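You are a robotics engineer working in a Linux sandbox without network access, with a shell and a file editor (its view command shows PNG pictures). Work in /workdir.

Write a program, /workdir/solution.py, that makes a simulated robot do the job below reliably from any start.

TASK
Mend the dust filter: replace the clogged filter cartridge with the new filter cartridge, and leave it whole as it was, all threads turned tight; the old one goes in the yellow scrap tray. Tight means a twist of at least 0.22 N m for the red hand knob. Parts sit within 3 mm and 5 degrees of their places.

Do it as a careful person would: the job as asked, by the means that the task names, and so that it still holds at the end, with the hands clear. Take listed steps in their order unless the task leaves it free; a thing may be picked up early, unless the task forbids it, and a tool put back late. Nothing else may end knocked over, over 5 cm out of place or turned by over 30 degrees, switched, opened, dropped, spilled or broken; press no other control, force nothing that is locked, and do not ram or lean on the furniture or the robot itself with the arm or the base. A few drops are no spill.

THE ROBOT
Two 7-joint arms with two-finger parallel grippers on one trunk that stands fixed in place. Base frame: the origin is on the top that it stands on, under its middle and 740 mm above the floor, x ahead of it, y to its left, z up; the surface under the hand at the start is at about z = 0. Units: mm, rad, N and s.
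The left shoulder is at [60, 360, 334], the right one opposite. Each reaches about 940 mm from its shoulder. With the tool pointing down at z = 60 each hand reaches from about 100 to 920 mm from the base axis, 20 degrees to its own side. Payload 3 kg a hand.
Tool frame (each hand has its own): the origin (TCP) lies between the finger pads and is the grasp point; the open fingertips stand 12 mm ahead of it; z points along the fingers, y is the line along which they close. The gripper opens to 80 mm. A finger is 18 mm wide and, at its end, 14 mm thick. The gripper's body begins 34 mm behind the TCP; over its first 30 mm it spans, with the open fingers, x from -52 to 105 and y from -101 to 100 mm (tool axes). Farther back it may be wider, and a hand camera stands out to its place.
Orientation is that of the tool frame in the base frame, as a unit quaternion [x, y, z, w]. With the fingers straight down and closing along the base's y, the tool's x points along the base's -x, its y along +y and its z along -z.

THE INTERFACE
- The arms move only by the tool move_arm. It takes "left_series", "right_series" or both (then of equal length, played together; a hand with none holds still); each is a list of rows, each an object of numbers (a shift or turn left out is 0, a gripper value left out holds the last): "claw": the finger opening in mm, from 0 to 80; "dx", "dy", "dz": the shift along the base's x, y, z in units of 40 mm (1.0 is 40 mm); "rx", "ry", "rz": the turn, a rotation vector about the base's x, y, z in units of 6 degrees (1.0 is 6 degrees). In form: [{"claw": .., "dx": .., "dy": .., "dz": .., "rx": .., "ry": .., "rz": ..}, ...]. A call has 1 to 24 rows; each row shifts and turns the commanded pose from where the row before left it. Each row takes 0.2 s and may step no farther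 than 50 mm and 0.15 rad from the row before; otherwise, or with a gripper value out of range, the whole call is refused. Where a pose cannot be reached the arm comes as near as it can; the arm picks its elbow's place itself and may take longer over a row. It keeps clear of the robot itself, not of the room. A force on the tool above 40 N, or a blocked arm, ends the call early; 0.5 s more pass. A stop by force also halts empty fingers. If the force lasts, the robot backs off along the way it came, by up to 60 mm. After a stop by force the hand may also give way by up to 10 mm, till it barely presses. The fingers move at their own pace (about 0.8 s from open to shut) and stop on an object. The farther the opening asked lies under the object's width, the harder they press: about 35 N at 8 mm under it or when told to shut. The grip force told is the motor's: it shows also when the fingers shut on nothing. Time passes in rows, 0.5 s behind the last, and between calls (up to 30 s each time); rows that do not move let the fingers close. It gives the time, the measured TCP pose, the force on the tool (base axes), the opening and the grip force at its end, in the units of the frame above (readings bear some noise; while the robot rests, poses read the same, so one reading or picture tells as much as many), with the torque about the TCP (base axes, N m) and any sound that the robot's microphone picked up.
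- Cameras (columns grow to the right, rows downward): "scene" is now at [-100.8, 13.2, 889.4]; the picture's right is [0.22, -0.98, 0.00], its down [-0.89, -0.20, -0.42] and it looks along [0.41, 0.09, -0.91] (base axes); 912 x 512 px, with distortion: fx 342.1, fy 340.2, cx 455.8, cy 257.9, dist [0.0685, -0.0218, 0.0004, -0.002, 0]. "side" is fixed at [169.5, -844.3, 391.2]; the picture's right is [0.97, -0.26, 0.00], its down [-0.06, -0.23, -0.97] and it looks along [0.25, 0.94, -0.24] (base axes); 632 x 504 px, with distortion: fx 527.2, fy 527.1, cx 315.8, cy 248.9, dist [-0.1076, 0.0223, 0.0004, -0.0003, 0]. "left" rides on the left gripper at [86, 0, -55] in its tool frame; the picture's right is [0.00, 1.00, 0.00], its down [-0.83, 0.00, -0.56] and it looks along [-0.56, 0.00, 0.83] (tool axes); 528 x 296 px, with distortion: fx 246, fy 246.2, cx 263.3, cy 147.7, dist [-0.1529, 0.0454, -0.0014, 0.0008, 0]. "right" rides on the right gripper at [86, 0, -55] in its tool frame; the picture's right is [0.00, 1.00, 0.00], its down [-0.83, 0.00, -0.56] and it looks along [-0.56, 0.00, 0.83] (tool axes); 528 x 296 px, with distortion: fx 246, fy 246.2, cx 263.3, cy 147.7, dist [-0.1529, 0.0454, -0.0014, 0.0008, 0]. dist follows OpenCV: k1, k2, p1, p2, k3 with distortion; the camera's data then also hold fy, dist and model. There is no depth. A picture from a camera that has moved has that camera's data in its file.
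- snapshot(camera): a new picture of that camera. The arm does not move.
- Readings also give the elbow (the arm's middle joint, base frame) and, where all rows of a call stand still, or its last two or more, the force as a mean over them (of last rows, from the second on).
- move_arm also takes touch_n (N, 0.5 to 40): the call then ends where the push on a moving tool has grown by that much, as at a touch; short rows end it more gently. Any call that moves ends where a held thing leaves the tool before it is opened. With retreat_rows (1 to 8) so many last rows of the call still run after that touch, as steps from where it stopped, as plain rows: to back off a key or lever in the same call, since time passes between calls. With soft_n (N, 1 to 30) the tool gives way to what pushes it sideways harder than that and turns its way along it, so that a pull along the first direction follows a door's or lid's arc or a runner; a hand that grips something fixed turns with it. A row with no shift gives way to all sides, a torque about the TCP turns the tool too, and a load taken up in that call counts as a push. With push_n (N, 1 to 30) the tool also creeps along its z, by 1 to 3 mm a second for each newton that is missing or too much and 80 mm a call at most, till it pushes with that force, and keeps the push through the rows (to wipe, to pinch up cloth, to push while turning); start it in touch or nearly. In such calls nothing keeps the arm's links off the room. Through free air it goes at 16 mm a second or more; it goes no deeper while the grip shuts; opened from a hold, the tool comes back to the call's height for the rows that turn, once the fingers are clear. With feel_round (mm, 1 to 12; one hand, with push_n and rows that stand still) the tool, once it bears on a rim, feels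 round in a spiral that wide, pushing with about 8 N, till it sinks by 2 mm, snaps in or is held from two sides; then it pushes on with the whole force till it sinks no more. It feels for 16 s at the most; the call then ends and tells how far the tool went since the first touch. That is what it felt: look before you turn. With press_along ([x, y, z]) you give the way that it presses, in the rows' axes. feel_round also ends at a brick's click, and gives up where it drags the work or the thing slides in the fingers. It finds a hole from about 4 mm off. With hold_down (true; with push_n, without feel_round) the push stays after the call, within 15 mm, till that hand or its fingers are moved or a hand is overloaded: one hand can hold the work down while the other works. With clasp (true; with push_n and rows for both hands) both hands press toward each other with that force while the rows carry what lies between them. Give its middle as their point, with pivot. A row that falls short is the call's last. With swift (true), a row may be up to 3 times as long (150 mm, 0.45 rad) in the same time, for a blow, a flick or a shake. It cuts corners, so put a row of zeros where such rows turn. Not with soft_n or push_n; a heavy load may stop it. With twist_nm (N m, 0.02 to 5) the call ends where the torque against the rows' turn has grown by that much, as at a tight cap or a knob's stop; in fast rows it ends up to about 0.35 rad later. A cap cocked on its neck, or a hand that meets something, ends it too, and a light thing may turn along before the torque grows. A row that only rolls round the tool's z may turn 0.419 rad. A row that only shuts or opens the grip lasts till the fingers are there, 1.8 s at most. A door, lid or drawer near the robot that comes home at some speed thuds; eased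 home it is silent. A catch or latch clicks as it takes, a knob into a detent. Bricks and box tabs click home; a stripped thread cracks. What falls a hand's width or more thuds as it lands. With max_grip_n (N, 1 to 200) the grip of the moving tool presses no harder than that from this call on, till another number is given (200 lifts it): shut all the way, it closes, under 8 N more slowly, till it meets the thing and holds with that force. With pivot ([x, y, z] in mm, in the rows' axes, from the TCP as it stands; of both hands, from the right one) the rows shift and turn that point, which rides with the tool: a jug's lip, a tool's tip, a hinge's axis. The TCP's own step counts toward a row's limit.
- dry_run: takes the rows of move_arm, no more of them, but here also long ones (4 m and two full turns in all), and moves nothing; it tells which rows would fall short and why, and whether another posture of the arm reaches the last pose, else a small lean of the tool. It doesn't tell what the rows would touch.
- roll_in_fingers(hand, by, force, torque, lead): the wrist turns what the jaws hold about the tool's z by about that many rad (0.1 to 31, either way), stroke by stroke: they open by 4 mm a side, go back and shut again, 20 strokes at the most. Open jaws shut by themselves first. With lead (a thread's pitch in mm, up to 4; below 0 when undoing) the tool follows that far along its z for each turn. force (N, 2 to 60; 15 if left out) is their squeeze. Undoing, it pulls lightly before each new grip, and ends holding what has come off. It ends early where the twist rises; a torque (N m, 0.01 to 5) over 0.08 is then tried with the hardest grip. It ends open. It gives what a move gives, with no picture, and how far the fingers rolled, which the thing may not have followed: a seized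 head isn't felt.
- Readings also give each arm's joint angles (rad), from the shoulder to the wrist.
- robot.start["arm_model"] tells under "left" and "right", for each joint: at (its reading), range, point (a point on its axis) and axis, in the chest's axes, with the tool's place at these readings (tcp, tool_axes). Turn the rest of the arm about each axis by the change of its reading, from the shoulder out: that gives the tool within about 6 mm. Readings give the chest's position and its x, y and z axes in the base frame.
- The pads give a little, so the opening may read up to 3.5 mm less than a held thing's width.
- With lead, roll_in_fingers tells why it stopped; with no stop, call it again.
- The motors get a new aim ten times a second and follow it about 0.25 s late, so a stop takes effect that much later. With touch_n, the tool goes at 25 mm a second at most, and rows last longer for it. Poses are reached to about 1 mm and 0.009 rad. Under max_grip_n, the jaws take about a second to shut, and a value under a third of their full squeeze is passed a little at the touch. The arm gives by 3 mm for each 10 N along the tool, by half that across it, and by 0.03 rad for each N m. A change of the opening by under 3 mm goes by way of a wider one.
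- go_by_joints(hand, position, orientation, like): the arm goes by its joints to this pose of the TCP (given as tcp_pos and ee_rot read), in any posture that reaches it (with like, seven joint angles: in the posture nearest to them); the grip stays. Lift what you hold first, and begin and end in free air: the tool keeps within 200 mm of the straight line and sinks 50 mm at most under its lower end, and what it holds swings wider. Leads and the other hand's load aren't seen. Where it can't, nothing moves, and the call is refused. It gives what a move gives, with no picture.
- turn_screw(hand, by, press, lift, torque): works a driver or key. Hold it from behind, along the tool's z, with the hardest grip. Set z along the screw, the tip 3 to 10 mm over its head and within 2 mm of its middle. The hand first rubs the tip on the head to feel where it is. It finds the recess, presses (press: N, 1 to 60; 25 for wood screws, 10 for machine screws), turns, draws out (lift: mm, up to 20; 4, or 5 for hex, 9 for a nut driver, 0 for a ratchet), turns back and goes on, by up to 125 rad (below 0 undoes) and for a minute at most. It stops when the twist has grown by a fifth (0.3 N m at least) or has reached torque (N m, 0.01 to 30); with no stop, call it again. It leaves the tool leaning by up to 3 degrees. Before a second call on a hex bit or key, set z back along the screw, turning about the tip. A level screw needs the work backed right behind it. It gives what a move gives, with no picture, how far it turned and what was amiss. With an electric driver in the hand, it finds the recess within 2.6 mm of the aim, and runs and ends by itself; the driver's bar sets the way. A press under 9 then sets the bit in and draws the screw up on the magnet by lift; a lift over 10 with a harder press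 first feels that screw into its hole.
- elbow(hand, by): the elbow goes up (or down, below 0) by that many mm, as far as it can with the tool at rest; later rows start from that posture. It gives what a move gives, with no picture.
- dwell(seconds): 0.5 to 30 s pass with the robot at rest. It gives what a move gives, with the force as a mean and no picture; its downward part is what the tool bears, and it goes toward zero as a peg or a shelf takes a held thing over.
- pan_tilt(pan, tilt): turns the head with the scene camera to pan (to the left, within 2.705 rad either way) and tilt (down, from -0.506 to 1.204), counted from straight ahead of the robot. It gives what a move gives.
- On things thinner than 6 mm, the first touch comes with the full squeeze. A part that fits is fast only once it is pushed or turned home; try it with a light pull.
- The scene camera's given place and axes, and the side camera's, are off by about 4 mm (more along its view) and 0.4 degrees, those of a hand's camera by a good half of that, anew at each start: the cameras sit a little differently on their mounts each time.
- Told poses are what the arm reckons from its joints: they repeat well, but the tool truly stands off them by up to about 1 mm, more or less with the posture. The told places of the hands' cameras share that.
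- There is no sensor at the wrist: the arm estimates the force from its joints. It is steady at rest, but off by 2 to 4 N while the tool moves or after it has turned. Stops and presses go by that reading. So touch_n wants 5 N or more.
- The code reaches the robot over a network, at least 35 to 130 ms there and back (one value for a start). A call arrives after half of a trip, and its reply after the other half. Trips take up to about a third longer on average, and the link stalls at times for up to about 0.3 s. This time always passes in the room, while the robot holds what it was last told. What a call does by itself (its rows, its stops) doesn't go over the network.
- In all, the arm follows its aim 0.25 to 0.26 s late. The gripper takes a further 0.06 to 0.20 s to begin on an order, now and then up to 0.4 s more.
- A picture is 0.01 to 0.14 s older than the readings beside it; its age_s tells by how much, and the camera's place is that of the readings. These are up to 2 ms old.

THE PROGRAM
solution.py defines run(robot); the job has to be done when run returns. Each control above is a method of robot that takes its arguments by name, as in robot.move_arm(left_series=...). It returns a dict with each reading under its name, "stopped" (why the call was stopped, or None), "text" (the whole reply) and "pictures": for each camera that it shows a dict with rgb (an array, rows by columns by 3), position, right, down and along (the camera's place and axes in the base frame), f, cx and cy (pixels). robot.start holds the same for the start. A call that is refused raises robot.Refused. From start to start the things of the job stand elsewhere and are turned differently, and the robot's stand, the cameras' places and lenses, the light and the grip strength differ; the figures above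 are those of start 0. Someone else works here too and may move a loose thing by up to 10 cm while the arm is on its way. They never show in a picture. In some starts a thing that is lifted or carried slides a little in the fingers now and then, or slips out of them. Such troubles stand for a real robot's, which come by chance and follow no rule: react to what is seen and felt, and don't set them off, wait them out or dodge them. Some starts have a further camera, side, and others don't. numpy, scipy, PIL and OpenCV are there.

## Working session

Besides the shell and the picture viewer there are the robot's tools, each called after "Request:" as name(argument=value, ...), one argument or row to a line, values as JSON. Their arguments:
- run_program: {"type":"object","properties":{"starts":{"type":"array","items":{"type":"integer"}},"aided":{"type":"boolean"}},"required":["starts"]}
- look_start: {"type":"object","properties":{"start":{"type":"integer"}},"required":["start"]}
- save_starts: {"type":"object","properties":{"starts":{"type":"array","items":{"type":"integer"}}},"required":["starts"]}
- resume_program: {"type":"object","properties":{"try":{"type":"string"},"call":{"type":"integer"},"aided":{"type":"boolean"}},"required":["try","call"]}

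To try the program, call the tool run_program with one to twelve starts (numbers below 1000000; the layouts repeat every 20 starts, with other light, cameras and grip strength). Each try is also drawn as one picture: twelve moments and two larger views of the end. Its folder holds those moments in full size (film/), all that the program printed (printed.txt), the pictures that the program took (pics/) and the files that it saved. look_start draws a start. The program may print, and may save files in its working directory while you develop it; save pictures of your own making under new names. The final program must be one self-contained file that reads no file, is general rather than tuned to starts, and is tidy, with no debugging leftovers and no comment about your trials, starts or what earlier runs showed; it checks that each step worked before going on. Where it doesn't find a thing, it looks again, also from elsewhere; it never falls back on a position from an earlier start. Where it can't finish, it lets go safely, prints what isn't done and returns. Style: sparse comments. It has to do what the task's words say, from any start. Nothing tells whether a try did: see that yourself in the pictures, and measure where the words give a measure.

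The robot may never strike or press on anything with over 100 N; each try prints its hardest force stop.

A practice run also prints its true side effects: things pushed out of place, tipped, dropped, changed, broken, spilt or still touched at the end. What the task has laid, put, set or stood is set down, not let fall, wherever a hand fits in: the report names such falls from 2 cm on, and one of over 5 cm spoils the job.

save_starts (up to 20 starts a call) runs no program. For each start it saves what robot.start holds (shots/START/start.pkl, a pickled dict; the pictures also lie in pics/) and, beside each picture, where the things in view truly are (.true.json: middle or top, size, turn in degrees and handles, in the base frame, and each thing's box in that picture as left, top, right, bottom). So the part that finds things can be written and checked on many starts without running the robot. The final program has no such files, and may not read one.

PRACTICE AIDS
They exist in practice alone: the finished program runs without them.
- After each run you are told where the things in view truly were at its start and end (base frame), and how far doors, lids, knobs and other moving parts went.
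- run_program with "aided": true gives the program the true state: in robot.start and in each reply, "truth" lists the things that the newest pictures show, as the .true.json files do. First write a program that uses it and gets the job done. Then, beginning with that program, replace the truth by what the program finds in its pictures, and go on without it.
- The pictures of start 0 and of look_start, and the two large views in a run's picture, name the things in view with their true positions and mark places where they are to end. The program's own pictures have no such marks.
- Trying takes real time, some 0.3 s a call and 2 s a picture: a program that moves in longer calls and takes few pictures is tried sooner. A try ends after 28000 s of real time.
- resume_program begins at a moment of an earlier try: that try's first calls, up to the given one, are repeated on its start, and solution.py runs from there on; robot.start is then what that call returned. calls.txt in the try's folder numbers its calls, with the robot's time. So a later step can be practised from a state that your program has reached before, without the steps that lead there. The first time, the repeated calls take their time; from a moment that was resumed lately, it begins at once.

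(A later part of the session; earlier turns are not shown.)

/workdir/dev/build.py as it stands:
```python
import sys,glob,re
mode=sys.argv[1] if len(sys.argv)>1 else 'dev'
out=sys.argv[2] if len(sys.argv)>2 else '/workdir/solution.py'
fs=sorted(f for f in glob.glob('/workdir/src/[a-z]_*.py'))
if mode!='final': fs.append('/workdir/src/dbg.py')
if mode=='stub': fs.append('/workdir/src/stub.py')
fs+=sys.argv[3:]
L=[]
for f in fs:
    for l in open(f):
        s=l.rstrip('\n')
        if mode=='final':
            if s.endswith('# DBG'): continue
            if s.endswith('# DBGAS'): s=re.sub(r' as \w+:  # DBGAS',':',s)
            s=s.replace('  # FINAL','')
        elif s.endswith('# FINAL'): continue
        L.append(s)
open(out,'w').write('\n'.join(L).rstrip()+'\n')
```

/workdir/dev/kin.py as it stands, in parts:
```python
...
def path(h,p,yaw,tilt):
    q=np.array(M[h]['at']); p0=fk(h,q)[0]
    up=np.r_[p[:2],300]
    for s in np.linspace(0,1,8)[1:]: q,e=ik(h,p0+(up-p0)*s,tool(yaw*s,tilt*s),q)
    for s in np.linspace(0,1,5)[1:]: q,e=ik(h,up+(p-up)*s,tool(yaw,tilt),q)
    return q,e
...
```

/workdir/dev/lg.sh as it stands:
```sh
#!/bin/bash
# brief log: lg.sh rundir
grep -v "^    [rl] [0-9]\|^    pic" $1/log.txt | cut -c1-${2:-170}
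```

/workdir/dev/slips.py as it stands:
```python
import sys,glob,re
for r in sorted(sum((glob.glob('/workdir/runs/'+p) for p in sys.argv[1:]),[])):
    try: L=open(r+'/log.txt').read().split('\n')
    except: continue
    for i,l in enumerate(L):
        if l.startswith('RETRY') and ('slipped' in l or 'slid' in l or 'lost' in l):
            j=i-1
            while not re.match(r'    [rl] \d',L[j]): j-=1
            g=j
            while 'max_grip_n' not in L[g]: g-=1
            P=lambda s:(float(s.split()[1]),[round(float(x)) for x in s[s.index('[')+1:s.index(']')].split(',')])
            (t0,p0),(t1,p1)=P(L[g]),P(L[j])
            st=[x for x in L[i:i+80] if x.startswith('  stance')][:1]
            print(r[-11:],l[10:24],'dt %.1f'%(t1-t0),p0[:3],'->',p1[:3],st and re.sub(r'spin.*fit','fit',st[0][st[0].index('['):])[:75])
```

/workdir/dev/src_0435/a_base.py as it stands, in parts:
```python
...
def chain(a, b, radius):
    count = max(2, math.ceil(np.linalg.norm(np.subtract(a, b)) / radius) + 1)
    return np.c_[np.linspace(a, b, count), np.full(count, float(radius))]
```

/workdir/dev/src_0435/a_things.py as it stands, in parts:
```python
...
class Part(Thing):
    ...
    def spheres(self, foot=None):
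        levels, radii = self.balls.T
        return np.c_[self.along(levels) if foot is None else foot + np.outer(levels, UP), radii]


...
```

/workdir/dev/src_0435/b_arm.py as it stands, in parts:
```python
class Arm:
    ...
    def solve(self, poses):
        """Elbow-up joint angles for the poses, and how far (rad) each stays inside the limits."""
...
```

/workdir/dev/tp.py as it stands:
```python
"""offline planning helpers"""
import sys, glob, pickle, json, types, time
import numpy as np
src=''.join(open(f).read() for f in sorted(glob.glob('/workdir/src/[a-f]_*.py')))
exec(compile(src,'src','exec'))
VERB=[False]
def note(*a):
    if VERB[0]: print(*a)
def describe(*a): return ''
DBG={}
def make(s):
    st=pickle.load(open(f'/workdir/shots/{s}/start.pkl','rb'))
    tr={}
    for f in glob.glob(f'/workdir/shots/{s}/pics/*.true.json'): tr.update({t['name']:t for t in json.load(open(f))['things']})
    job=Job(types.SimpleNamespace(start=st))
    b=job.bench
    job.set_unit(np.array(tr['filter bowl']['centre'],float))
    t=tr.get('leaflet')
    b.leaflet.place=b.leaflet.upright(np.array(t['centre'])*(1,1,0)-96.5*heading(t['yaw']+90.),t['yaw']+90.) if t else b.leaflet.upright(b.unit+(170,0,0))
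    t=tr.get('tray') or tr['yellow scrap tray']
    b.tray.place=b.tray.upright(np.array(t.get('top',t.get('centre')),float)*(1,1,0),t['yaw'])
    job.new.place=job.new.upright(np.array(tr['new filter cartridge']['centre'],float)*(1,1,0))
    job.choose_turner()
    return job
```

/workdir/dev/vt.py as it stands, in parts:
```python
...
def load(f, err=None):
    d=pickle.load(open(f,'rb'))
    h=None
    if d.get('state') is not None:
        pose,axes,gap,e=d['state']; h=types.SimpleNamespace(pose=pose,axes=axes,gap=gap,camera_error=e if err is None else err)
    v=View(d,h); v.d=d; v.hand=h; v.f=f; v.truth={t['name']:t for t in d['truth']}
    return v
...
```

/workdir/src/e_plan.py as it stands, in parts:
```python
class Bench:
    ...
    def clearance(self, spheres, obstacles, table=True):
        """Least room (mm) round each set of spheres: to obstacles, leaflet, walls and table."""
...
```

```bash
cd /workdir; python3 dev/build.py final; python3 - <<'E'
import pickle,collections,re
d=pickle.load(open('runs/033_start15/dry.pkl','rb'))
print(len(d))
c=collections.Counter(re.sub(r'[-\d.]+','#',t[-1])[:400] for t in d)
for k,v in c.most_common(12): print(v,repr(k)); print()
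E
python3 dev/slips.py '03[245]*' | tail -40
```

```text
444
50 'right hand would fall short: row #, #, #, # (row #: the arm would meet the other arm; short by # mm and # rad; no clear posture reaches the last pose from here)'

46 'every row is in reach'

17 "left hand would fall short: row #, #, # (row #: the arm would meet the robot's body; short by # mm and # rad; no clear posture reaches the last pose from here; it does with the tool turned by [#, #, #] rad about the base axes)"

17 "left hand would fall short: row #, #, # (row #: the arm would meet the robot's body; short by # mm and # rad; no clear posture reaches the last pose from here)"

16 'right hand would fall short: row #, #, #, # (row #: the arm would meet the other arm; short by # mm and # rad; no clear posture reaches the last pose from here; it does with the tool turned by [#, #, #] rad about the base axes)'

15 "right hand would fall short: row #, #, # (row #: the arm would meet the robot's body; short by # mm and # rad; no clear posture reaches the last pose from here; it does with the tool turned by [#, #, #] rad about the base axes)"

14 "right hand would fall short: row #, #, #, # (row #: the arm would meet the robot's body; short by # mm and # rad; another posture of the arm reaches the last pose)"

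13 "left hand would fall short: row #, # (row #: the arm would meet the robot's body; short by # mm and # rad; no clear posture reaches the last pose from here)"

11 "right hand would fall short: row #, #, # (row #: the arm would meet the robot's body; short by # mm and # rad; no clear posture reaches the last pose from here)"

11 'right hand would fall short: row #, #, # (row #: the arm would meet the other arm; short by # mm and # rad; no clear posture reaches the last pose from here; it does with the tool turned by [#, #, #] rad about the base axes)'

11 'right hand would fall short: row #, #, #, #, # (row #: the arm would meet the other arm; short by # mm and # rad; no clear posture reaches the last pose from here)'

10 "right hand would fall short: row #, # (row #: the arm would meet the robot's body; short by # mm and # rad; no clear posture reaches the last pose from here; it does with the tool turned by [#, #, #] rad about the base axes)"

034_start94 bowl slipped o dt 2.2 [357, -348, 108] -> [358, -333, 155] [358.5, -348.6, 54.0] slant 0 fit 0.50 ERR [0.5, -0.6, 0.0] tilt 0 dspin 9
034_start95 knob slipped o dt 84.3 [327, 12, 167] -> [226, 99, 147] [243.7, 87.4, 12.0] slant 0 fit 0.82 ERR [0.8, -0.2, 0.0] tilt 0 dspin 0
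034_start95 bowl slipped o dt 2.5 [327, 11, 148] -> [327, 12, 239] [327.5, 10.8, 94.0] slant 0 fit 0.39 ERR [0.5, -0.2, 0.0] tilt 0 dspin -4
034_start97 clogged cartri dt 3.5 [325, 13, 104] -> [330, 29, 251] [334.0, 18.0, 93.5] slant 0 fit 0.68 ERR [-1.0, 0.0, 1.0] tilt 0 dspin 21
034_start98 bowl slipped o dt 8.3 [227, -38, 148] -> [126, 61, 147] [116.9, -66.1, 40.0] slant 89 fit 0.49 ERR [-1.1, -1.1, 0.0] tilt 90 dspin 
035_start10 knob slipped o dt 81.3 [228, -37, 161] -> [217, 22, 204] [159.1, 233.4, 19.0] slant 90 fit 0.76 ERR [-0.9, -0.6, 1.0] tilt 90 dspin 
035_start10 bowl slipped o dt 6.6 [227, -38, 148] -> [148, 47, 237] [12.2, 219.5, 40.0] slant 89 fit 0.55 ERR [-3.8, 2.5, 0.0] tilt 90 dspin 18
035_start10 clogged cartri dt 7.4 [228, -39, 104] -> [298, 263, 121] [291.3, 280.6, 28.0] slant 90 fit 0.55 ERR [0.3, 2.6, -4.0] tilt 90 dspin 1
035_start13 knob slipped o dt 83.1 [326, -88, 164] -> [206, -7, 109] [255.2, -32.2, 12.0] slant 0 fit 0.82 ERR [-0.4, -0.0, 0.0] tilt 0 dspin 0
035_start13 bowl slipped o dt 6.4 [327, -89, 148] -> [203, -81, 218] [74.2, -221.7, 40.0] slant 89 fit 0.55 ERR [1.2, -0.7, 1.0] tilt 90 dspin -
035_start13 bowl slipped o dt 33.7 [127, -220, 44] -> [182, -208, 158] [99.2, -126.9, 40.0] slant 90 fit 0.60 ERR [0.2, -1.9, -0.5] tilt 90 dspin 
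035_start13 knob slipped o dt 5.4 [206, -49, 16] -> [326, -88, 204] [-22.0, -83.0, 16.0] slant 44 fit 0.75 ERR [-0.0, -2.0, -0.5] tilt 40 dspin
035_start13 bowl slipped o dt 4.7 [326, -88, 148] -> [207, -66, 220] [41.9, -210.1, 40.0] slant 90 fit 0.57 ERR [0.9, -0.1, 0.5] tilt 90 dspin -
035_start14 knob slipped o dt 88.6 [278, -88, 163] -> [301, 125, 70] [241.5, 237.1, 12.0] slant 179 fit 0.70 ERR [-0.5, 0.1, 0.0] tilt 180 dspin
035_start14 bowl slipped o dt 7.2 [277, -88, 148] -> [360, -322, 162] [327.6, -493.5, 40.0] slant 89 fit 0.55 ERR [0.6, 0.5, -0.5] tilt 90 dspin 
035_start16 knob slipped o dt 80.8 [327, 13, 163] -> [305, 37, 204] []
035_start18 knob slipped o dt 83.7 [227, -38, 164] -> [294, -55, 185] [399.3, -206.8, 19.0] slant 89 fit 0.82 ERR [-0.7, 0.2, -0.5] tilt 90 dspin
035_start18 bowl slipped o dt 6.6 [227, -38, 148] -> [127, 82, 295] [10.5, 94.0, 53.0] slant 138 fit 0.45 ERR [0.5, 0.0, 0.0] tilt 139 dspin -4
035_start18 clogged cartri dt 6.2 [227, -39, 104] -> [283, 120, 140] [382.3, 43.3, 28.0] slant 89 fit 0.61 ERR [0.3, -0.7, -0.0] tilt 90 dspin -
035_start18 new cartridge  dt 5.2 [230, -248, 64] -> [244, -95, 251] [323.7, -114.0, 28.0] slant 90 fit 0.73 ERR [0.7, 0.0, 0.0] tilt 90 dspin 3
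/035_start2 knob slipped o dt 82.2 [227, -38, 163] -> [213, 62, 147] [71.5, 20.7, 19.0] slant 90 fit 0.69 ERR [-0.5, -0.3, -1.0] tilt 90 dspin -
/035_start2 bowl slipped o dt 3.5 [226, -38, 148] -> [226, -38, 270] [226.4, -39.0, 94.0] slant 0 fit 0.45 ERR [-0.6, -1.0, 0.0] tilt 0 dspin 34
/035_start2 clogged cartri dt 2.0 [227, -38, 104] -> [227, -37, 194] [226.4, -38.6, 77.5] slant 0 fit 0.67 ERR [-0.6, -0.6, 0.0] tilt 0 dspin 26
/035_start3 clogged cartri dt 6.0 [277, -88, 104] -> [217, 86, 250] [212.0, 53.1, 28.0] slant 90 fit 0.67 ERR [0.0, 1.1, -0.0] tilt 90 dspin 13
/035_start3 new cartridge  dt 5.5 [193, -229, 64] -> [253, -137, 250] [229.2, -201.5, 37.5] slant 0 fit 0.56 ERR [-0.8, 0.5, 0.0] tilt 0 dspin -2
/035_start3 bowl slipped o dt 5.5 [137, -71, 107] -> [277, -88, 295] [540.7, 23.5, 40.0] slant 89 fit 0.05 ERR [246.7, 109.5, -80.0] tilt 24 dsp
/035_start6 bowl slipped o dt 5.9 [277, -38, 148] -> [190, -76, 275] [275.5, -42.8, 102.0] slant 0 fit 0.08 ERR [14.5, 1.2, -18.0] tilt 24 dspin
/035_start6 clogged cartri dt 6.6 [278, -39, 104] -> [309, 204, 139] [231.3, 107.2, 28.0] slant 90 fit 0.59 ERR [0.3, 0.2, 0.0] tilt 90 dspin 6
/035_start6 new cartridge  dt 5.7 [243, -328, 64] -> [289, -70, 251] [358.6, -120.8, 28.0] slant 89 fit 0.69 ERR [-0.4, 0.2, 1.0] tilt 90 dspin 
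/035_start6 knob slipped o dt 5.7 [192, 78, 16] -> [224, 45, 146] [251.0, 121.7, 12.0] slant 180 fit 0.84 ERR [0.0, 0.7, 0.0] tilt 180 dspin 
/035_start6 knob slipped o dt 3.8 [94, 102, 22] -> [117, 102, 72] [97.4, 81.5, 19.0] slant 90 fit 0.77 ERR [-1.6, -1.5, -0.5] tilt 90 dspin 3
/035_start6 knob slipped o dt 2.9 [93, 81, 19] -> [93, 80, 101] [60.6, -20.0, 16.0] slant 44 fit 0.45 ERR [-9.4, 1.0, -6.0] tilt 127 dspin 
/035_start7 bowl slipped o dt 7.0 [326, -88, 148] -> [187, -108, 163] [202.3, -101.0, 54.0] slant 0 fit 0.59 ERR [0.3, 1.0, 0.0] tilt 0 dspin 23
/035_start7 clogged cartri dt 6.5 [328, -88, 104] -> [261, 114, 139] [285.4, 68.1, 37.5] slant 0 fit 0.64 ERR [-0.6, 0.1, 0.0] tilt 0 dspin 1
/035_start7 new cartridge  dt 5.0 [315, -463, 64] -> [381, -264, 156] [355.0, -353.7, 37.5] slant 0 fit 0.74 ERR [-1.0, 0.3, 0.0] tilt 0 dspin 23
/035_start7 bowl slipped o dt 4.6 [202, -102, 108] -> [249, -91, 296] [222.6, 36.9, 40.0] slant 89 fit 0.25 ERR [1.6, 0.9, -6.5] tilt 106 dspin -
/035_start9 clogged cartri dt 5.9 [329, 13, 104] -> [294, 122, 176] [274.8, 122.3, 28.0] slant 90 fit 0.54 ERR [-1.2, 1.3, -2.0] tilt 94 dspin 
/035_start9 bowl slipped o dt 3.3 [207, -107, 108] -> [226, -85, 159] [90.8, -91.4, 40.0] slant 90 fit 0.51 ERR [-1.2, 0.6, -0.5] tilt 90 dspin -
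/035_start9 bowl slipped o dt 3.1 [141, -113, 44] -> [141, -114, 193] [161.8, -175.3, 40.0] slant 89 fit 0.55 ERR [-1.2, 0.7, 0.0] tilt 90 dspin 
/035_start9 knob slipped o dt 6.5 [193, 20, 16] -> [328, 13, 203] [494.9, 188.8, 12.0] slant 0 fit 0.93 ERR [-0.4, 0.5, 0.0] tilt 0 dspin 0
```

```bash
cd /workdir; for s in 2 3 6 7 9 10 13 14 16 18; do echo "== $s"; tail -n 3 runs/035_start$s/printed.txt | cut -c1-200; grep -h "INJECT" runs/035_start$s/log.txt; done
```

```text
== 2
Trying again: no hand could take the knob where it was.
Trying again: the fingers missed the bowl.
Stopped: no hand gets at the knob. Not done: screw the knob on and tighten it; clear the hands.
INJECT drop knob [220.  29. 203. 157.   0.] [226. -38.   0.]
== 3
Trying again: the bowl slipped out of the fingers (injected).
Trying again: the right hand did not get through.
Stopped: the bowl is not to be seen. Not done: put the bowl back; screw the knob on and tighten it; clear the hands.
INJECT drop clogged cartridge [255.  11. 251.   2.  55.] [277. -87.   0.]
INJECT drop new cartridge [ 224. -184.  194.    7.   55.] [277. -87.   0.]
INJECT drop bowl [277. -87. 295.  40.  30.] [277. -87.   0.]
== 6
Trying again: the knob slipped out of the fingers.
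Trying again: the left hand did not get through.
Stopped: no hand gets at the knob. Not done: screw the knob on and tighten it; clear the hands.
INJECT drop bowl [250. -46. 295.  54.  30.] [278. -38.   0.]
INJECT drop clogged cartridge [314. 180. 140. -47.  55.] [278. -38.   0.]
INJECT drop new cartridge [ 297. -100.  251.   20.   55.] [278. -38.   0.]
INJECT drop knob [213.  57. 146.  48.   0.] [278. -38.   0.]
== 7
The knob is tight: it bore 0.48 N m.
The filter is mended.
784.1
INJECT drop bowl [ 187. -108.  162.   54.   30.] [327. -88.   0.]
INJECT drop clogged cartridge [272.  90. 140. -27.  55.] [327. -88.   0.]
INJECT drop new cartridge [ 373. -349.  138.    4.   55.] [327. -88.   0.]
INJECT drop bowl [249. -90. 295.  30.  30.] [327. -88.   0.]
== 9
The knob is tight: it bore 0.57 N m.
The filter is mended.
1396.7
INJECT drop clogged cartridge [314.  69. 251.  10.  55.] [328.  13.   0.]
INJECT drop bowl [273. -36. 295.  60.  30.] [328.  13.   0.]
INJECT drop knob [328.  13. 203. 189.   0.] [328.  13.   0.]
== 10
Trying again: the bowl slipped out of the fingers (injected).
Trying again: the clogged cartridge slipped out of the fingers (injected).
Stopped: no hand gets at the bowl. Not done: put the bowl back; screw the knob on and tighten it; clear the hands.
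INJECT drop knob [225. -14. 203. 185.   0.] [228. -38.   0.]
INJECT drop bowl [184.  15. 295.  54.  30.] [228. -38.   0.]
INJECT drop clogged cartridge [304. 241. 140.  57.  55.] [228. -38.   0.]
== 13
Trying again: the knob slipped out of the fingers (injected).
Trying again: the bowl slipped out of the fingers.
Stopped: no hand gets at the knob. Not done: screw the knob on and tighten it; clear the hands.
INJECT drop knob [249. -29. 165. 124.   0.] [326. -88.   0.]
INJECT drop bowl [243. -77. 295.  54.  30.] [326. -88.   0.]
INJECT drop knob [326. -88. 203. 181.   0.] [326. -88.   0.]
== 14
Trying again: the left hand did not get through.
Trying again: the left hand did not get through.
Stopped: it went wrong too often. Not done: clear the way; fit the new cartridge; put the bowl back; screw the knob on and tighten it; clear the hands.
INJECT drop knob [301. 124.  70. 164.   0.] [278. -88.   0.]
INJECT drop bowl [ 361. -295.  181.   54.   30.] [278. -88.   0.]
== 16
Trying again: the knob slipped out of the fingers (injected).
Stopped: the knob is not to be seen. Not done: take the knob off; take the bowl off; put the clogged cartridge in the tray; clear the way; fit the new cartridge; put the bowl back; screw the knob on a
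INJECT drop knob [316.  24. 203. 178.   0.] [327.  12.   0.]
== 18
Trying again: the new cartridge slipped out of the fingers (injected).
Trying again: no hand could take the bowl where it was.
Stopped: no hand gets at the bowl. Not done: put the bowl back; screw the knob on and tighten it; clear the hands.
INJECT drop knob [280. -50. 203. 123.   0.] [227. -38.   0.]
INJECT drop bowl [168.  45. 295.  54.  30.] [227. -38.   0.]
INJECT drop clogged cartridge [280.  94. 177. -35.  55.] [227. -38.   0.]
INJECT drop new cartridge [ 248. -123.  251.   10.   55.] [227. -38.   0.]
```

```bash
cd /workdir; python3 - <<'E'
import pickle,collections,re
d=pickle.load(open('runs/033_start15/dry.pkl','rb'))
by=collections.defaultdict(list)
for n,p,m,k,t in d:
    by[(n,int(p[0]),int(p[1]))].append((int(p[3]),int(p[4]),t.startswith('every')))
for k,v in by.items():
    print(k,len(v),[(a,b) for a,b,c in v if c])
c=collections.Counter(re.sub(r'.*?\(row \d+: ([^;]*);.*',r'\1',t[-1]) for t in d); print(c)
E
grep -c . runs/035_start14/log.txt; grep -n "RETRY" runs/035_start14/log.txt | head -5
```

```text
('right', 3, 121) 31 []
('right', 60, 70) 32 [(30, 25), (60, 25), (30, 50), (60, 50)]
('right', 80, 160) 32 [(57, 0), (87, 0), (117, 0), (-32, 25), (-2, 25), (237, 25), (-62, 50), (-32, 50), (-2, 50)]
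('right', 60, 230) 34 []
('right', 0, 200) 33 [(-53, 50)]
('right', 130, 330) 28 []
('right', -80, 150) 33 []
('right', 0, -150) 18 [(45, 25), (75, 25), (135, 25)]
('right', 80, 0) 33 [(-33, 25), (26, 25), (-3, 50), (26, 50)]
('left', 3, 121) 18 [(-193, 25), (-193, 50)]
('left', 60, 70) 31 [(30, 25)]
('left', 80, 160) 18 [(-144, 25), (-114, 25), (-84, 25), (-54, 25), (-24, 25), (-174, 50), (-84, 50), (-54, 50), (-24, 50)]
('left', 60, 230) 5 [(-90, 50)]
('left', 0, 200) 9 [(-140, 50), (-50, 50)]
('left', 100, 480) 5 [(71, 50), (101, 50)]
('left', -80, 150) 18 [(-183, 25), (-153, 25), (-123, 25), (-213, 50), (-183, 50)]
('left', 0, -150) 33 []
('left', 80, 0) 33 [(-26, 25), (-26, 50), (3, 50)]
Counter({"the arm would meet the robot's body": 268, 'the arm would meet the other arm': 121, 'every row is in reach': 46, 'joint 4 at its end (1 is at the shoulder)': 6, 'joint 1, 4 at its end (1 is at the shoulder)': 2, 'joint 7 at its end (1 is at the shoulder)': 1})
282
89:RETRY the knob slipped out of the fingers (injected) 147.2 24.9
136:RETRY the bowl slipped out of the fingers (injected) 203.4 186.0
208:RETRY the left hand did not get through 269.7 292.9
212:RETRY the left hand did not get through 269.7 295.4
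216:RETRY the left hand did not get through 269.7 297.9
```

View /workdir/start0/pics/000_side.png

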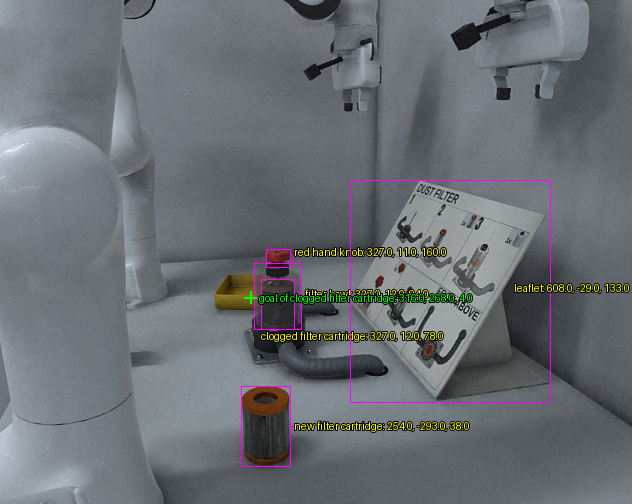

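```bash
cd /workdir; sed -n 186,222p runs/035_start14/log.txt | cut -c1-330
```

```text
  locate clogged cartridge [133.7, 100.9, 41.5] slant 0 spin -2 fit 0.90 ERR [-0.3, 0.9, 0.0] tilt 0 dspin 26
  pinpoint clogged cartridge [133.7, 100.9, 41.5] slant 0 spin -2 fit 0.90 ERR [-0.3, 0.9, 0.0] tilt 0 dspin 26
  tray [133.7, 102.7, 17.5] slant 0 spin 93 fit 0.61 ERR [-0.3, 0.7, 0.0] tilt 0 dspin 35
STEP clear the way 263.8
    r 266.4 [133.2, 99.7, 299.6, -30.1, 55.1] e [-0.8, -0.8, -0.4, -0.0, 0.0] F [0.6, 0.6, -0.6] T 0.02 g 77.5 q [0.8, -0.2, 0.3, 2.5, 1.2, 1.2, 0.9]   
    r 268.8 [329.5, -380.7, 400.4, -0.0, 33.8] e [0.0, 0.0, 0.0, 0.0, 0.0] F [0.5, 0.1, -0.3] T -0.33 g 77.5 q [-0.0, -0.5, -0.0, 2.4, -0.0, 1.9, -0.1] {'swing': [0.0, -0.0, -0.0, 0.0, -0.0, -0.0, -0.0]}  
    r 269.7 [330.5, -379.6, 400.3, 0.1, 34.0] e [0.5, 0.4, 0.3, 0.1, -0.0] F [0.7, -0.1, 0.1] T -0.29 g 77.5 q [-0.0, -0.5, -0.0, 2.4, -0.0, 1.9, -0.0]   
    l 271.2 [258.0, 246.6, 300.2, 28.8, 46.1] e [0.0, 0.0, 0.0, 0.0, 0.0] F [0.4, 1.1, 2.6] T -0.44 g 80.0 q [0.1, -0.6, 0.0, 2.7, 0.4, 1.7, 0.5] {'swing': [-0.0, -0.0, 0.0, 0.0, 0.0, 0.0, -0.0]}  
    l 273.4 [257.8, 246.4, 63.5, 28.7, 46.2] e [-0.4, 0.2, -0.9, -0.0, 0.2] F [-1.9, 1.3, 1.1] T -0.17 g 80.0 q [0.2, 0.2, 0.1, 2.8, 0.6, 0.9, 0.1]   
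    pic 25 left approach knob
  locate knob [243.2, 237.0, 16.1] slant 177 spin -151 fit 0.86 ERR [1.2, -0.0, 4.1] tilt 180 dspin 0
  pinpoint knob [243.2, 237.0, 16.1] slant 177 spin -151 fit 0.86 ERR [1.2, -0.0, 4.1] tilt 180 dspin 0
  loose knob -3.61 left [243.0, 237.0, 17.0, 28.0, 46.0] 16 -22
    l 274.8 [244.1, 237.1, 64.1, 28.3, 46.0] e [0.7, 0.1, -0.3, 0.2, 0.0] F [1.2, 1.4, 1.9] T -0.46 g 63.0 q [0.2, 0.1, 0.1, 2.9, 0.7, 0.9, 0.1]   
    l 277.2 [243.8, 236.4, 16.7, 28.3, 46.0] e [0.4, -0.6, -0.3, 0.2, 0.0] F [-1.5, -0.6, 0.3] T 0.06 g 63.0 q [0.2, 0.3, 0.1, 2.8, 0.7, 0.8, 0.1] {'touch_n': 10}  
    l 278.0 [243.7, 236.4, 16.8, 28.3, 46.0] e [0.5, -0.9, -0.3, 0.2, 0.0] F [-1.8, -0.7, 0.4] T 0.06 g 63.0 q [0.2, 0.3, 0.1, 2.8, 0.7, 0.8, 0.1]   
    l 278.8 [243.1, 237.4, 16.7, 28.3, 46.0] e [0.0, -0.3, -0.6, 0.2, 0.0] F [-1.4, -1.2, 0.5] T 0.04 g 63.0 q [0.2, 0.3, 0.1, 2.8, 0.7, 0.8, 0.1]   
    l 280.4 [243.3, 237.4, 16.8, 28.3, 46.0] e [0.2, -0.3, -0.4, 0.2, 0.0] F [-1.1, -0.8, 0.6] T 0.07 g 41.2 q [0.2, 0.3, 0.1, 2.8, 0.7, 0.8, 0.1] {'max_grip_n': 200}  
  parking knob 1.6 [378.0, 192.0, 25.0, -172.0, -22.0]
    l 285.7 [242.9, 237.4, 44.8, 28.3, 45.9] e [-0.2, -0.3, -0.1, 0.2, -0.1] F [-2.3, -0.6, -1.2] T 0.08 g 41.2 q [0.2, 0.2, 0.1, 2.8, 0.7, 0.9, 0.1]   
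    l 291.1 [346.8, 200.3, 44.5, -126.7, -6.5] e [-30.9, 8.0, -0.4, 45.2, 15.5] F [-7.4, -2.6, -4.8] T 0.54 g 41.2 q [-0.4, 0.3, 0.7, 2.9, -0.5, 0.1, -1.4]   
    l 292.9 [368.3, 193.8, 44.8, -158.8, -17.4] e [-9.4, 1.5, -0.1, 13.1, 4.6] F [-8.5, -2.2, -3.0] T 0.24 g 41.2 q [-0.7, 0.5, 1.0, 2.7, -0.5, 0.5, -2.1]  stopped in row 7 (left hand): the arm was blocked (forearm on something outside); the comm ['the left forearm leant on something, up to 28 N']
RETRY the left hand did not get through 269.7 292.9
    l 294.0 [368.3, 193.8, 44.8, -158.8, -17.4] e [0.0, 0.0, 0.0, 0.0, 0.0] F [-8.8, -2.5, -2.9] T 0.23 g 41.2 q [-0.7, 0.5, 1.0, 2.7, -0.5, 0.5, -2.1]   ['the left forearm leant on something, up to 14 N']
  parking knob 1.54 [378.0, 192.0, 25.0, -169.0, -17.0]
    l 295.4 [367.9, 193.2, 45.6, -158.8, -17.4] e [-0.4, -0.6, -14.2, 0.0, -0.0] F [-9.1, -1.9, -3.8] T 0.26 g 41.2 q [-0.8, 0.5, 1.0, 2.7, -0.5, 0.5, -2.1]  stopped in row 1 (left hand): the arm was blocked; the commanded pose is now the measured  ['the left forearm leant on something, up to 23 N']
RETRY the left hand did not get through 269.7 295.4
    l 296.5 [368.0, 193.1, 45.6, -158.8, -17.4] e [0.1, -0.1, 0.0, 0.0, 0.0] F [-9.6, -1.9, -3.8] T 0.25 g 41.2 q [-0.8, 0.5, 1.0, 2.7, -0.5, 0.5, -2.1]   ['the left forearm leant on something, up to 5 N']
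  parking knob 1.54 [378.0, 192.0, 25.0, -169.0, -17.0]
    l 297.9 [366.8, 191.8, 47.0, -158.8, -17.4] e [-1.1, -1.4, -13.6, 0.0, 0.0] F [-8.4, -3.9, -3.7] T 0.27 g 41.2 q [-0.8, 0.5, 1.0, 2.7, -0.5, 0.5, -2.1]  stopped in row 1 (left hand): the arm was blocked (forearm on something outside); the comm ['the left forearm leant on something, up to 28 N']
RETRY the left hand did not get through 269.7 297.9
    l 299.0 [366.8, 191.8, 47.0, -158.8, -17.4] e [0.0, 0.0, 0.0, 0.0, 0.0] F [-8.5, -4.0, -3.4] T 0.28 g 41.2 q [-0.8, 0.5, 1.0, 2.7, -0.5, 0.5, -2.1]   
  parking knob 1.54 [378.0, 192.0, 25.0, -169.0, -17.0]
    l 300.2 [366.8, 191.6, 61.5, -158.8, -17.4] e [0.0, -0.2, -0.5, 0.0, 0.0] F [-8.1, -3.2, -5.1] T 0.32 g 41.2 q [-0.8, 0.4, 1.1, 2.7, -0.5, 0.5, -2.1]   
    l 301.2 [373.1, 192.0, 63.5, -163.7, -17.1] e [-4.6, -0.3, 1.5, 5.0, 0.4] F [-9.9, -2.7, -4.2] T 0.21 g 41.2 q [-0.8, 0.5, 1.1, 2.7, -0.5, 0.6, -2.1]  stopped in row 2 (left hand): the arm was blocked (forearm on something outside); the comm ['the left forearm leant on something, up to 34 N']
RETRY the left hand did not get through 269.7 301.2
    l 302.4 [373.1, 191.9, 63.4, -163.7, -17.1] e [0.0, -0.1, -0.1, 0.0, 0.0] F [-9.9, -2.5, -4.4] T 0.22 g 41.2 q [-0.8, 0.5, 1.1, 2.7, -0.5, 0.6, -2.1]   ['the left forearm leant on something, up to 12 N']
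```

```bash
cd /workdir; dev/lg.sh runs/035_start6 150 | tail -75
```

```text
  pinpoint knob [99.1, 82.5, 19.0] slant 90 spin -113 fit 0.82 ERR [0.1, -0.5, -0.5] tilt 90 dspin 35
  loose knob -2.85 right [95.0, 84.0, 19.0, -6.0, 30.0] 16 45
  parking knob 1.66 [98.0, 82.0, 20.0, 4.0, 45.0]
  down knob 0.3
  stance knob [94.5, 79.1, 19.0] slant 90 spin -103 fit 0.75 ERR [-1.5, -2.9, -0.5] tilt 90 dspin 35
  askew knob [95.1, 79.5, 20.2] slant 90 spin -102 fit 0.76 ERR [-0.9, -2.5, 0.7] tilt 90 dspin -35
RETRY the knob does not stand upright yet 751.2 761.5
  sighted knob [93.1, 79.6, 19.0] slant 90 spin -102 fit 0.57 ERR [-2.9, -2.4, -0.5] tilt 90 dspin -35
  stance knob [94.8, 79.4, 19.0] slant 90 spin -103 fit 0.78 ERR [-1.2, -2.6, -0.5] tilt 90 dspin 35
  askew knob [95.1, 79.6, 19.8] slant 89 spin -104 fit 0.78 ERR [-0.9, -2.4, 0.3] tilt 90 dspin 34
  locate knob [96.3, 81.0, 19.0] slant 90 spin -102 fit 0.82 ERR [0.3, -1.0, -0.5] tilt 90 dspin -35
  pinpoint knob [96.3, 81.0, 19.0] slant 90 spin -102 fit 0.82 ERR [0.3, -1.0, -0.5] tilt 90 dspin -35
  loose knob -2.65 right [92.0, 82.0, 19.0, 5.0, 30.0] 16 45
  parking knob 1.68 [98.0, 82.0, 21.0, 5.0, 45.0]
  down knob -0.3
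  stance knob [95.0, 78.6, 19.0] slant 90 spin -103 fit 0.76 ERR [-1.0, -2.4, -0.5] tilt 90 dspin 34
  askew knob [95.5, 78.6, 20.2] slant 89 spin -104 fit 0.77 ERR [-0.5, -2.4, 0.7] tilt 90 dspin 33
RETRY the knob does not stand upright yet 818.0 828.3
  sighted knob [93.2, 78.7, 19.0] slant 90 spin -103 fit 0.59 ERR [-2.8, -2.3, -0.5] tilt 90 dspin 34
  stance knob [94.0, 79.4, 19.0] slant 90 spin -102 fit 0.83 ERR [-2.0, -1.6, -0.5] tilt 90 dspin 35
  askew knob [94.3, 79.5, 19.7] slant 91 spin -100 fit 0.84 ERR [-1.7, -1.5, 0.2] tilt 90 dspin -34
  locate knob [96.7, 79.9, 19.0] slant 90 spin -101 fit 0.82 ERR [0.7, -1.1, -0.5] tilt 90 dspin -35
  pinpoint knob [96.7, 79.9, 19.0] slant 90 spin -101 fit 0.82 ERR [0.7, -1.1, -0.5] tilt 90 dspin -35
  loose knob -2.67 right [93.0, 81.0, 19.0, 6.0, 30.0] 16 45
  parking knob 1.67 [98.0, 82.0, 21.0, 6.0, 45.0]
  down knob 0.3
  stance knob [94.4, 79.2, 19.0] slant 89 spin -102 fit 0.76 ERR [-1.6, -2.8, -0.5] tilt 90 dspin 34
  askew knob [94.7, 79.4, 19.7] slant 90 spin -101 fit 0.76 ERR [-1.3, -2.6, 0.2] tilt 90 dspin 35
RETRY the knob does not stand upright yet 882.9 893.2
  sighted knob [92.4, 80.1, 19.0] slant 90 spin -101 fit 0.59 ERR [-3.6, -1.9, -0.5] tilt 90 dspin 35
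  stance knob [94.5, 79.2, 19.0] slant 89 spin -102 fit 0.76 ERR [-1.5, -2.8, -0.5] tilt 90 dspin 34
  askew knob [94.9, 79.4, 20.3] slant 90 spin -102 fit 0.77 ERR [-1.1, -2.6, 0.8] tilt 90 dspin 34
  locate knob [95.6, 80.9, 19.0] slant 89 spin -101 fit 0.81 ERR [-0.4, -1.1, -0.5] tilt 90 dspin 35
  pinpoint knob [95.6, 80.9, 19.0] slant 89 spin -101 fit 0.81 ERR [-0.4, -1.1, -0.5] tilt 90 dspin 35
  loose knob -2.68 right [92.0, 82.0, 19.0, 7.0, 30.0] 16 45
  parking knob 1.67 [98.0, 82.0, 20.0, 7.0, 45.0]
  down knob 0.1
  stance knob [95.5, 78.4, 19.0] slant 90 spin -101 fit 0.74 ERR [-1.5, -2.6, -0.5] tilt 90 dspin 35
  askew knob [96.0, 78.5, 20.1] slant 90 spin -100 fit 0.75 ERR [-1.0, -2.5, 0.6] tilt 90 dspin -35
RETRY the knob does not stand upright yet 948.9 959.2
  sighted knob [93.9, 79.4, 19.0] slant 90 spin -101 fit 0.58 ERR [-3.1, -1.6, -0.5] tilt 90 dspin 35
  stance knob [95.7, 78.7, 19.0] slant 90 spin -101 fit 0.77 ERR [-1.3, -2.3, -0.5] tilt 90 dspin 35
  askew knob [96.5, 78.9, 20.7] slant 90 spin -101 fit 0.78 ERR [-0.5, -2.1, 1.2] tilt 90 dspin 35
  locate knob [97.0, 80.3, 19.0] slant 90 spin -100 fit 0.82 ERR [-0.0, -0.7, -0.5] tilt 90 dspin -35
  pinpoint knob [97.0, 80.3, 19.0] slant 90 spin -100 fit 0.82 ERR [-0.0, -0.7, -0.5] tilt 90 dspin -35
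  loose knob -2.71 right [93.0, 81.0, 19.0, 7.0, 30.0] 16 45
  parking knob 1.67 [98.0, 82.0, 21.0, 7.0, 45.0]
  down knob -0.2
  stance knob [95.4, 78.3, 19.0] slant 90 spin -100 fit 0.75 ERR [-1.6, -2.7, -0.5] tilt 90 dspin 35
  askew knob [95.8, 78.4, 19.8] slant 90 spin -99 fit 0.76 ERR [-1.2, -2.6, 0.3] tilt 90 dspin -35
RETRY the knob does not stand upright yet 1016.4 1026.8
  sighted knob [93.8, 79.3, 19.0] slant 90 spin -99 fit 0.59 ERR [-3.2, -1.7, -0.5] tilt 90 dspin -35
  stance knob [95.5, 78.7, 19.0] slant 90 spin -100 fit 0.77 ERR [-1.5, -2.3, -0.5] tilt 90 dspin 35
  askew knob [95.9, 78.8, 19.9] slant 90 spin -100 fit 0.78 ERR [-1.1, -2.2, 0.4] tilt 90 dspin 35
  locate knob [96.8, 80.0, 19.0] slant 90 spin -99 fit 0.82 ERR [-0.2, -1.0, -0.5] tilt 90 dspin -35
  pinpoint knob [96.8, 80.0, 19.0] slant 90 spin -99 fit 0.82 ERR [-0.2, -1.0, -0.5] tilt 90 dspin -35
  loose knob -2.73 right [93.0, 81.0, 19.0, -9.0, 30.0] 16 45
  parking knob 1.61 [98.0, 82.0, 20.0, 1.0, 45.0]
RETRY the knob slipped out of the fingers 1072.4 1058.7
  sighted knob [58.8, -19.3, 16.0] slant 44 spin 26 fit 0.51 ERR [-11.2, 1.7, -5.5] tilt 126 dspin -8
  stance knob [60.6, -20.0, 16.0] slant 44 spin 29 fit 0.45 ERR [-9.4, 1.0, -6.0] tilt 127 dspin -5
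  askew knob [60.7, -19.6, 17.2] slant 46 spin 31 fit 0.46 ERR [-9.3, 1.4, -4.8] tilt 127 dspin -3
  drag knob 2.79 ('left', array([ 63., -22.,  50., -36.,  62.]), array([ 11., -44.,   0.]))
  drag knob 2.79 ('left', array([ 63., -22.,  50., -36.,  62.]), array([ 11., -44.,   0.]))
RETRY the left hand did not get through 1117.2 1127.8
  sighted knob [58.6, -19.4, 16.0] slant 44 spin 27 fit 0.53 ERR [-11.4, 1.6, -6.0] tilt 127 dspin -6
  stance knob [60.6, -20.2, 16.0] slant 44 spin 30 fit 0.45 ERR [-9.4, 0.8, -6.0] tilt 127 dspin -3
  askew knob [61.0, -19.6, 17.8] slant 46 spin 31 fit 0.46 ERR [-9.0, 1.4, -4.2] tilt 127 dspin -2
  drag knob -inf None
  locate bowl [277.6, -38.1, 94.0] slant 0 spin 0 fit 0.45 ERR [0.6, 0.9, 0.0] tilt 0 dspin -24
  pinpoint bowl [277.7, -37.9, 94.0] slant 0 spin 0 fit 0.45 ERR [0.7, 1.1, 0.0] tilt 0 dspin -24
  loose bowl 1.01 right [278.0, -38.0, 148.0, 54.0, 30.0] 108 30
  parking bowl 2.13 [158.0, 62.0, 108.0, 54.0, 30.0]
  down bowl -0.2
  drag knob -inf None
```

```bash
cd /workdir; cp -r src dev/src_0545; cat > /tmp/a.py <<'E'
import sys; sys.path.insert(0,'dev')
from tp import *
np.set_printoptions(precision=2,suppress=True,linewidth=150)
job=make(14); h=job.hands[1]
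a=np.array([243,237,45,28,46.]); b=np.array([378,192,45,-172,-22.])
way=np.linspace(a,b,32)
q,m=h.arm.solve(way)
print(np.c_[way[:,3:],q,m][::2]); print(np.abs(np.diff(q,axis=0)).max(1))
job=make(15)
d=pickle.load(open('runs/033_start15/dry.pkl','rb'))
import collections
by=collections.defaultdict(list)
for n,p,mm,k,t in d: by[(n,int(p[0]),int(p[1]))].append((p,t.startswith('every')))
for (n,x,y),v in by.items():
    hand=job.hands[n=='left']
    poses=np.array([p for p,_ in v]); ok=np.array([o for _,o in v])
    u=job.bench.unit
    other=job.hands[n!='left']
    obs=np.vstack([[(0, 0, 22, 52), (42, 0, 95, 40)], chain((0, 0, 80), (-105, 0, 880), 32)]+[chain(o.arm.shoulder * (0.7, 1, 0.1), o.arm.shoulder, 90) for o in job.hands]+[other.rest_spheres + (0, 0, 0, 20), [(*other.arm.shoulder, 155)]])
    over=poses.copy(); over[:,2]=250
    room=np.min([job.bench.clearance(hand.arm.spheres(hand.arm.solve(p)[0],0),obs,table=False) for p in (poses,over)],0)
    o=np.argsort(-room)
    print(n,x,y,' '.join(('*' if ok[i] else '')+str(int(room[i])) for i in o[:20]))
E
python3 /tmp/a.py
python3 - <<'E'
import pickle,glob
import numpy as np
for s in (3,6):
    seen=set()
    for f in sorted(glob.glob(f'/workdir/runs/035_start{s}/s*.pkl')):
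        d=pickle.load(open(f,'rb'))
        for t in d['truth']:
            if t['name']=='filter bowl' and 5<t['tilt']<60:
                k=str(t)
                if k[:150] not in seen: seen.add(k[:150]); print(s,f[-8:],d['tag'],{a:b for a,b in t.items() if a!='box'})
E
```

```text
[[  28.     46.      0.28    0.21    0.      2.83    0.71    0.88    0.09    0.21]
 [  15.1    41.61    0.36    0.2     0.      2.81    0.55    0.84    0.11    0.23]
 [   2.19   37.23    0.43    0.19    0.      2.8     0.39    0.79    0.1     0.24]
 [ -10.71   32.84    0.49    0.17    0.      2.8     0.24    0.74    0.07    0.24]
 [ -23.61   28.45    0.53    0.16    0.      2.82    0.09    0.67    0.03    0.22]
 [ -36.52   24.06    0.55    0.14    0.      2.84   -0.06    0.58   -0.02    0.2 ]
 [ -49.42   19.68    0.55    0.13    0.      2.87   -0.22    0.48   -0.1     0.17]
 [ -62.32   15.29    0.52    0.12    0.      2.9    -0.39    0.38   -0.18    0.14]
 [ -75.23   10.9     0.47    0.12   -0.      2.91   -0.55    0.27   -0.3     0.13]
 [ -88.13    6.52    0.42    0.14   -0.01    2.92   -0.66    0.17   -0.47    0.12]
 [-101.03    2.13    0.44    0.16   -0.04    2.94   -0.49    0.07   -0.87    0.1 ]
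 [-113.94   -2.26    0.52    0.17    0.09    2.92    0.48    0.05   -1.86    0.12]
 [-126.84   -6.65    0.6     0.18    0.02    2.85    0.77    0.16   -2.37    0.19]
 [-139.74  -11.03    0.54    0.19    0.01    2.8     0.7     0.28   -2.58    0.24]
 [-152.65  -15.42    0.48    0.21    0.      2.73    0.57    0.42   -2.72    0.31]
 [-165.55  -19.81    0.44    0.25    0.      2.65    0.42    0.56   -2.84    0.39]]
[0.08 0.08 0.08 0.08 0.08 0.08 0.08 0.08 0.08 0.08 0.08 0.08 0.08 0.08 0.08 0.08 0.07 0.1  0.14 0.26 0.48 0.51 0.33 0.18 0.12 0.09 0.08 0.07 0.07
 0.07 0.07]
right 3 121 -23 -30 -31 -34 -35 -42 -44 -48 -54 -55 -62 -62 -66 -68 -68 -71 -77 -77 -77 -77
right 60 70 *5 3 *-14 -23 -25 *-37 *-37 -41 -42 -47 -51 -54 -54 -57 -58 -67 -68 -69 -69 -69
right 80 160 *9 *-11 *-17 -32 *-32 *-36 *-46 *-46 *-46 -46 *-46 -46 -48 -48 -51 -55 -55 -56 -60 -62
right 60 230 -57 -57 -59 -69 -76 -78 -82 -83 -83 -91 -91 -97 -100 -100 -103 -105 -107 -107 -107 -109
right 0 200 *-24 -59 -59 -59 -60 -61 -64 -67 -67 -73 -73 -75 -76 -77 -77 -77 -78 -80 -81 -82
right 130 330 -108 -111 -112 -123 -126 -128 -130 -131 -131 -131 -133 -133 -136 -143 -149 -151 -152 -159 -161 -161
right -80 150 -18 -25 -34 -35 -38 -57 -64 -64 -70 -71 -74 -83 -83 -83 -83 -83 -83 -83 -83 -83
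right 0 -150 3 *2 0 -1 *-4 -6 -15 -16 *-18 -28 -32 -43 -44 -53 -55 -58 -66 -91
right 80 0 -20 -21 -22 -23 -25 *-26 *-27 *-32 -33 -35 *-36 -38 -42 -44 -45 -45 -46 -46 -47 -48
left 3 121 *5 -19 -25 -27 -31 -35 -36 *-42 -44 -51 -62 -72 -73 -74 -81 -81 -86 -120
left 60 70 3 -23 -25 -30 -41 -42 -45 -45 -45 -45 -45 -45 -46 -47 -47 -47 -48 -48 -50 -51
left 80 160 *26 8 *-8 *-19 -27 *-30 *-45 *-48 *-55 *-62 -65 -69 *-76 -83 -89 -100 -105 -123
left 60 230 *-10 -12 -13 -15 -15
left 0 200 *25 19 *-16 -21 -40 -47 -57 -106 -148
left 100 480 2 -53 -80 *-104 *-109
left -80 150 *67 *26 25 *22 *21 *6 6 2 -24 -25 -35 -48 -54 -54 -69 -75 -99 -100
left 0 -150 -18 -34 -36 -46 -47 -49 -50 -52 -52 -62 -67 -67 -68 -71 -72 -74 -75 -76 -76 -76
left 80 0 -20 -21 -22 -23 -25 *-26 *-27 -32 -33 -35 *-36 -38 -42 -44 -45 -45 -46 -46 -47 -48
3 s046.pkl survey {'name': 'filter bowl', 'centre': [294.0, -86.0, 120.0], 'size': [80.0, 80.0, 108.0], 'yaw': -86.0, 'tilt': 24, 'foot_top_z': [53.0, 187.0]}
3 s060.pkl survey {'name': 'filter bowl', 'centre': [294.0, -85.0, 120.0], 'size': [80.0, 80.0, 108.0], 'yaw': -86.0, 'tilt': 24, 'foot_top_z': [54.0, 185.0]}
3 s064.pkl inspect bowl {'name': 'filter bowl', 'centre': [294.0, -85.0, 119.0], 'size': [80.0, 80.0, 108.0], 'yaw': -86.0, 'tilt': 24, 'foot_top_z': [54.0, 185.0]}
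6 s013.pkl survey {'name': 'filter bowl', 'centre': [261.0, -44.0, 120.0], 'size': [80.0, 80.0, 108.0], 'yaw': -59.0, 'tilt': 24, 'foot_top_z': [51.0, 189.0]}
```

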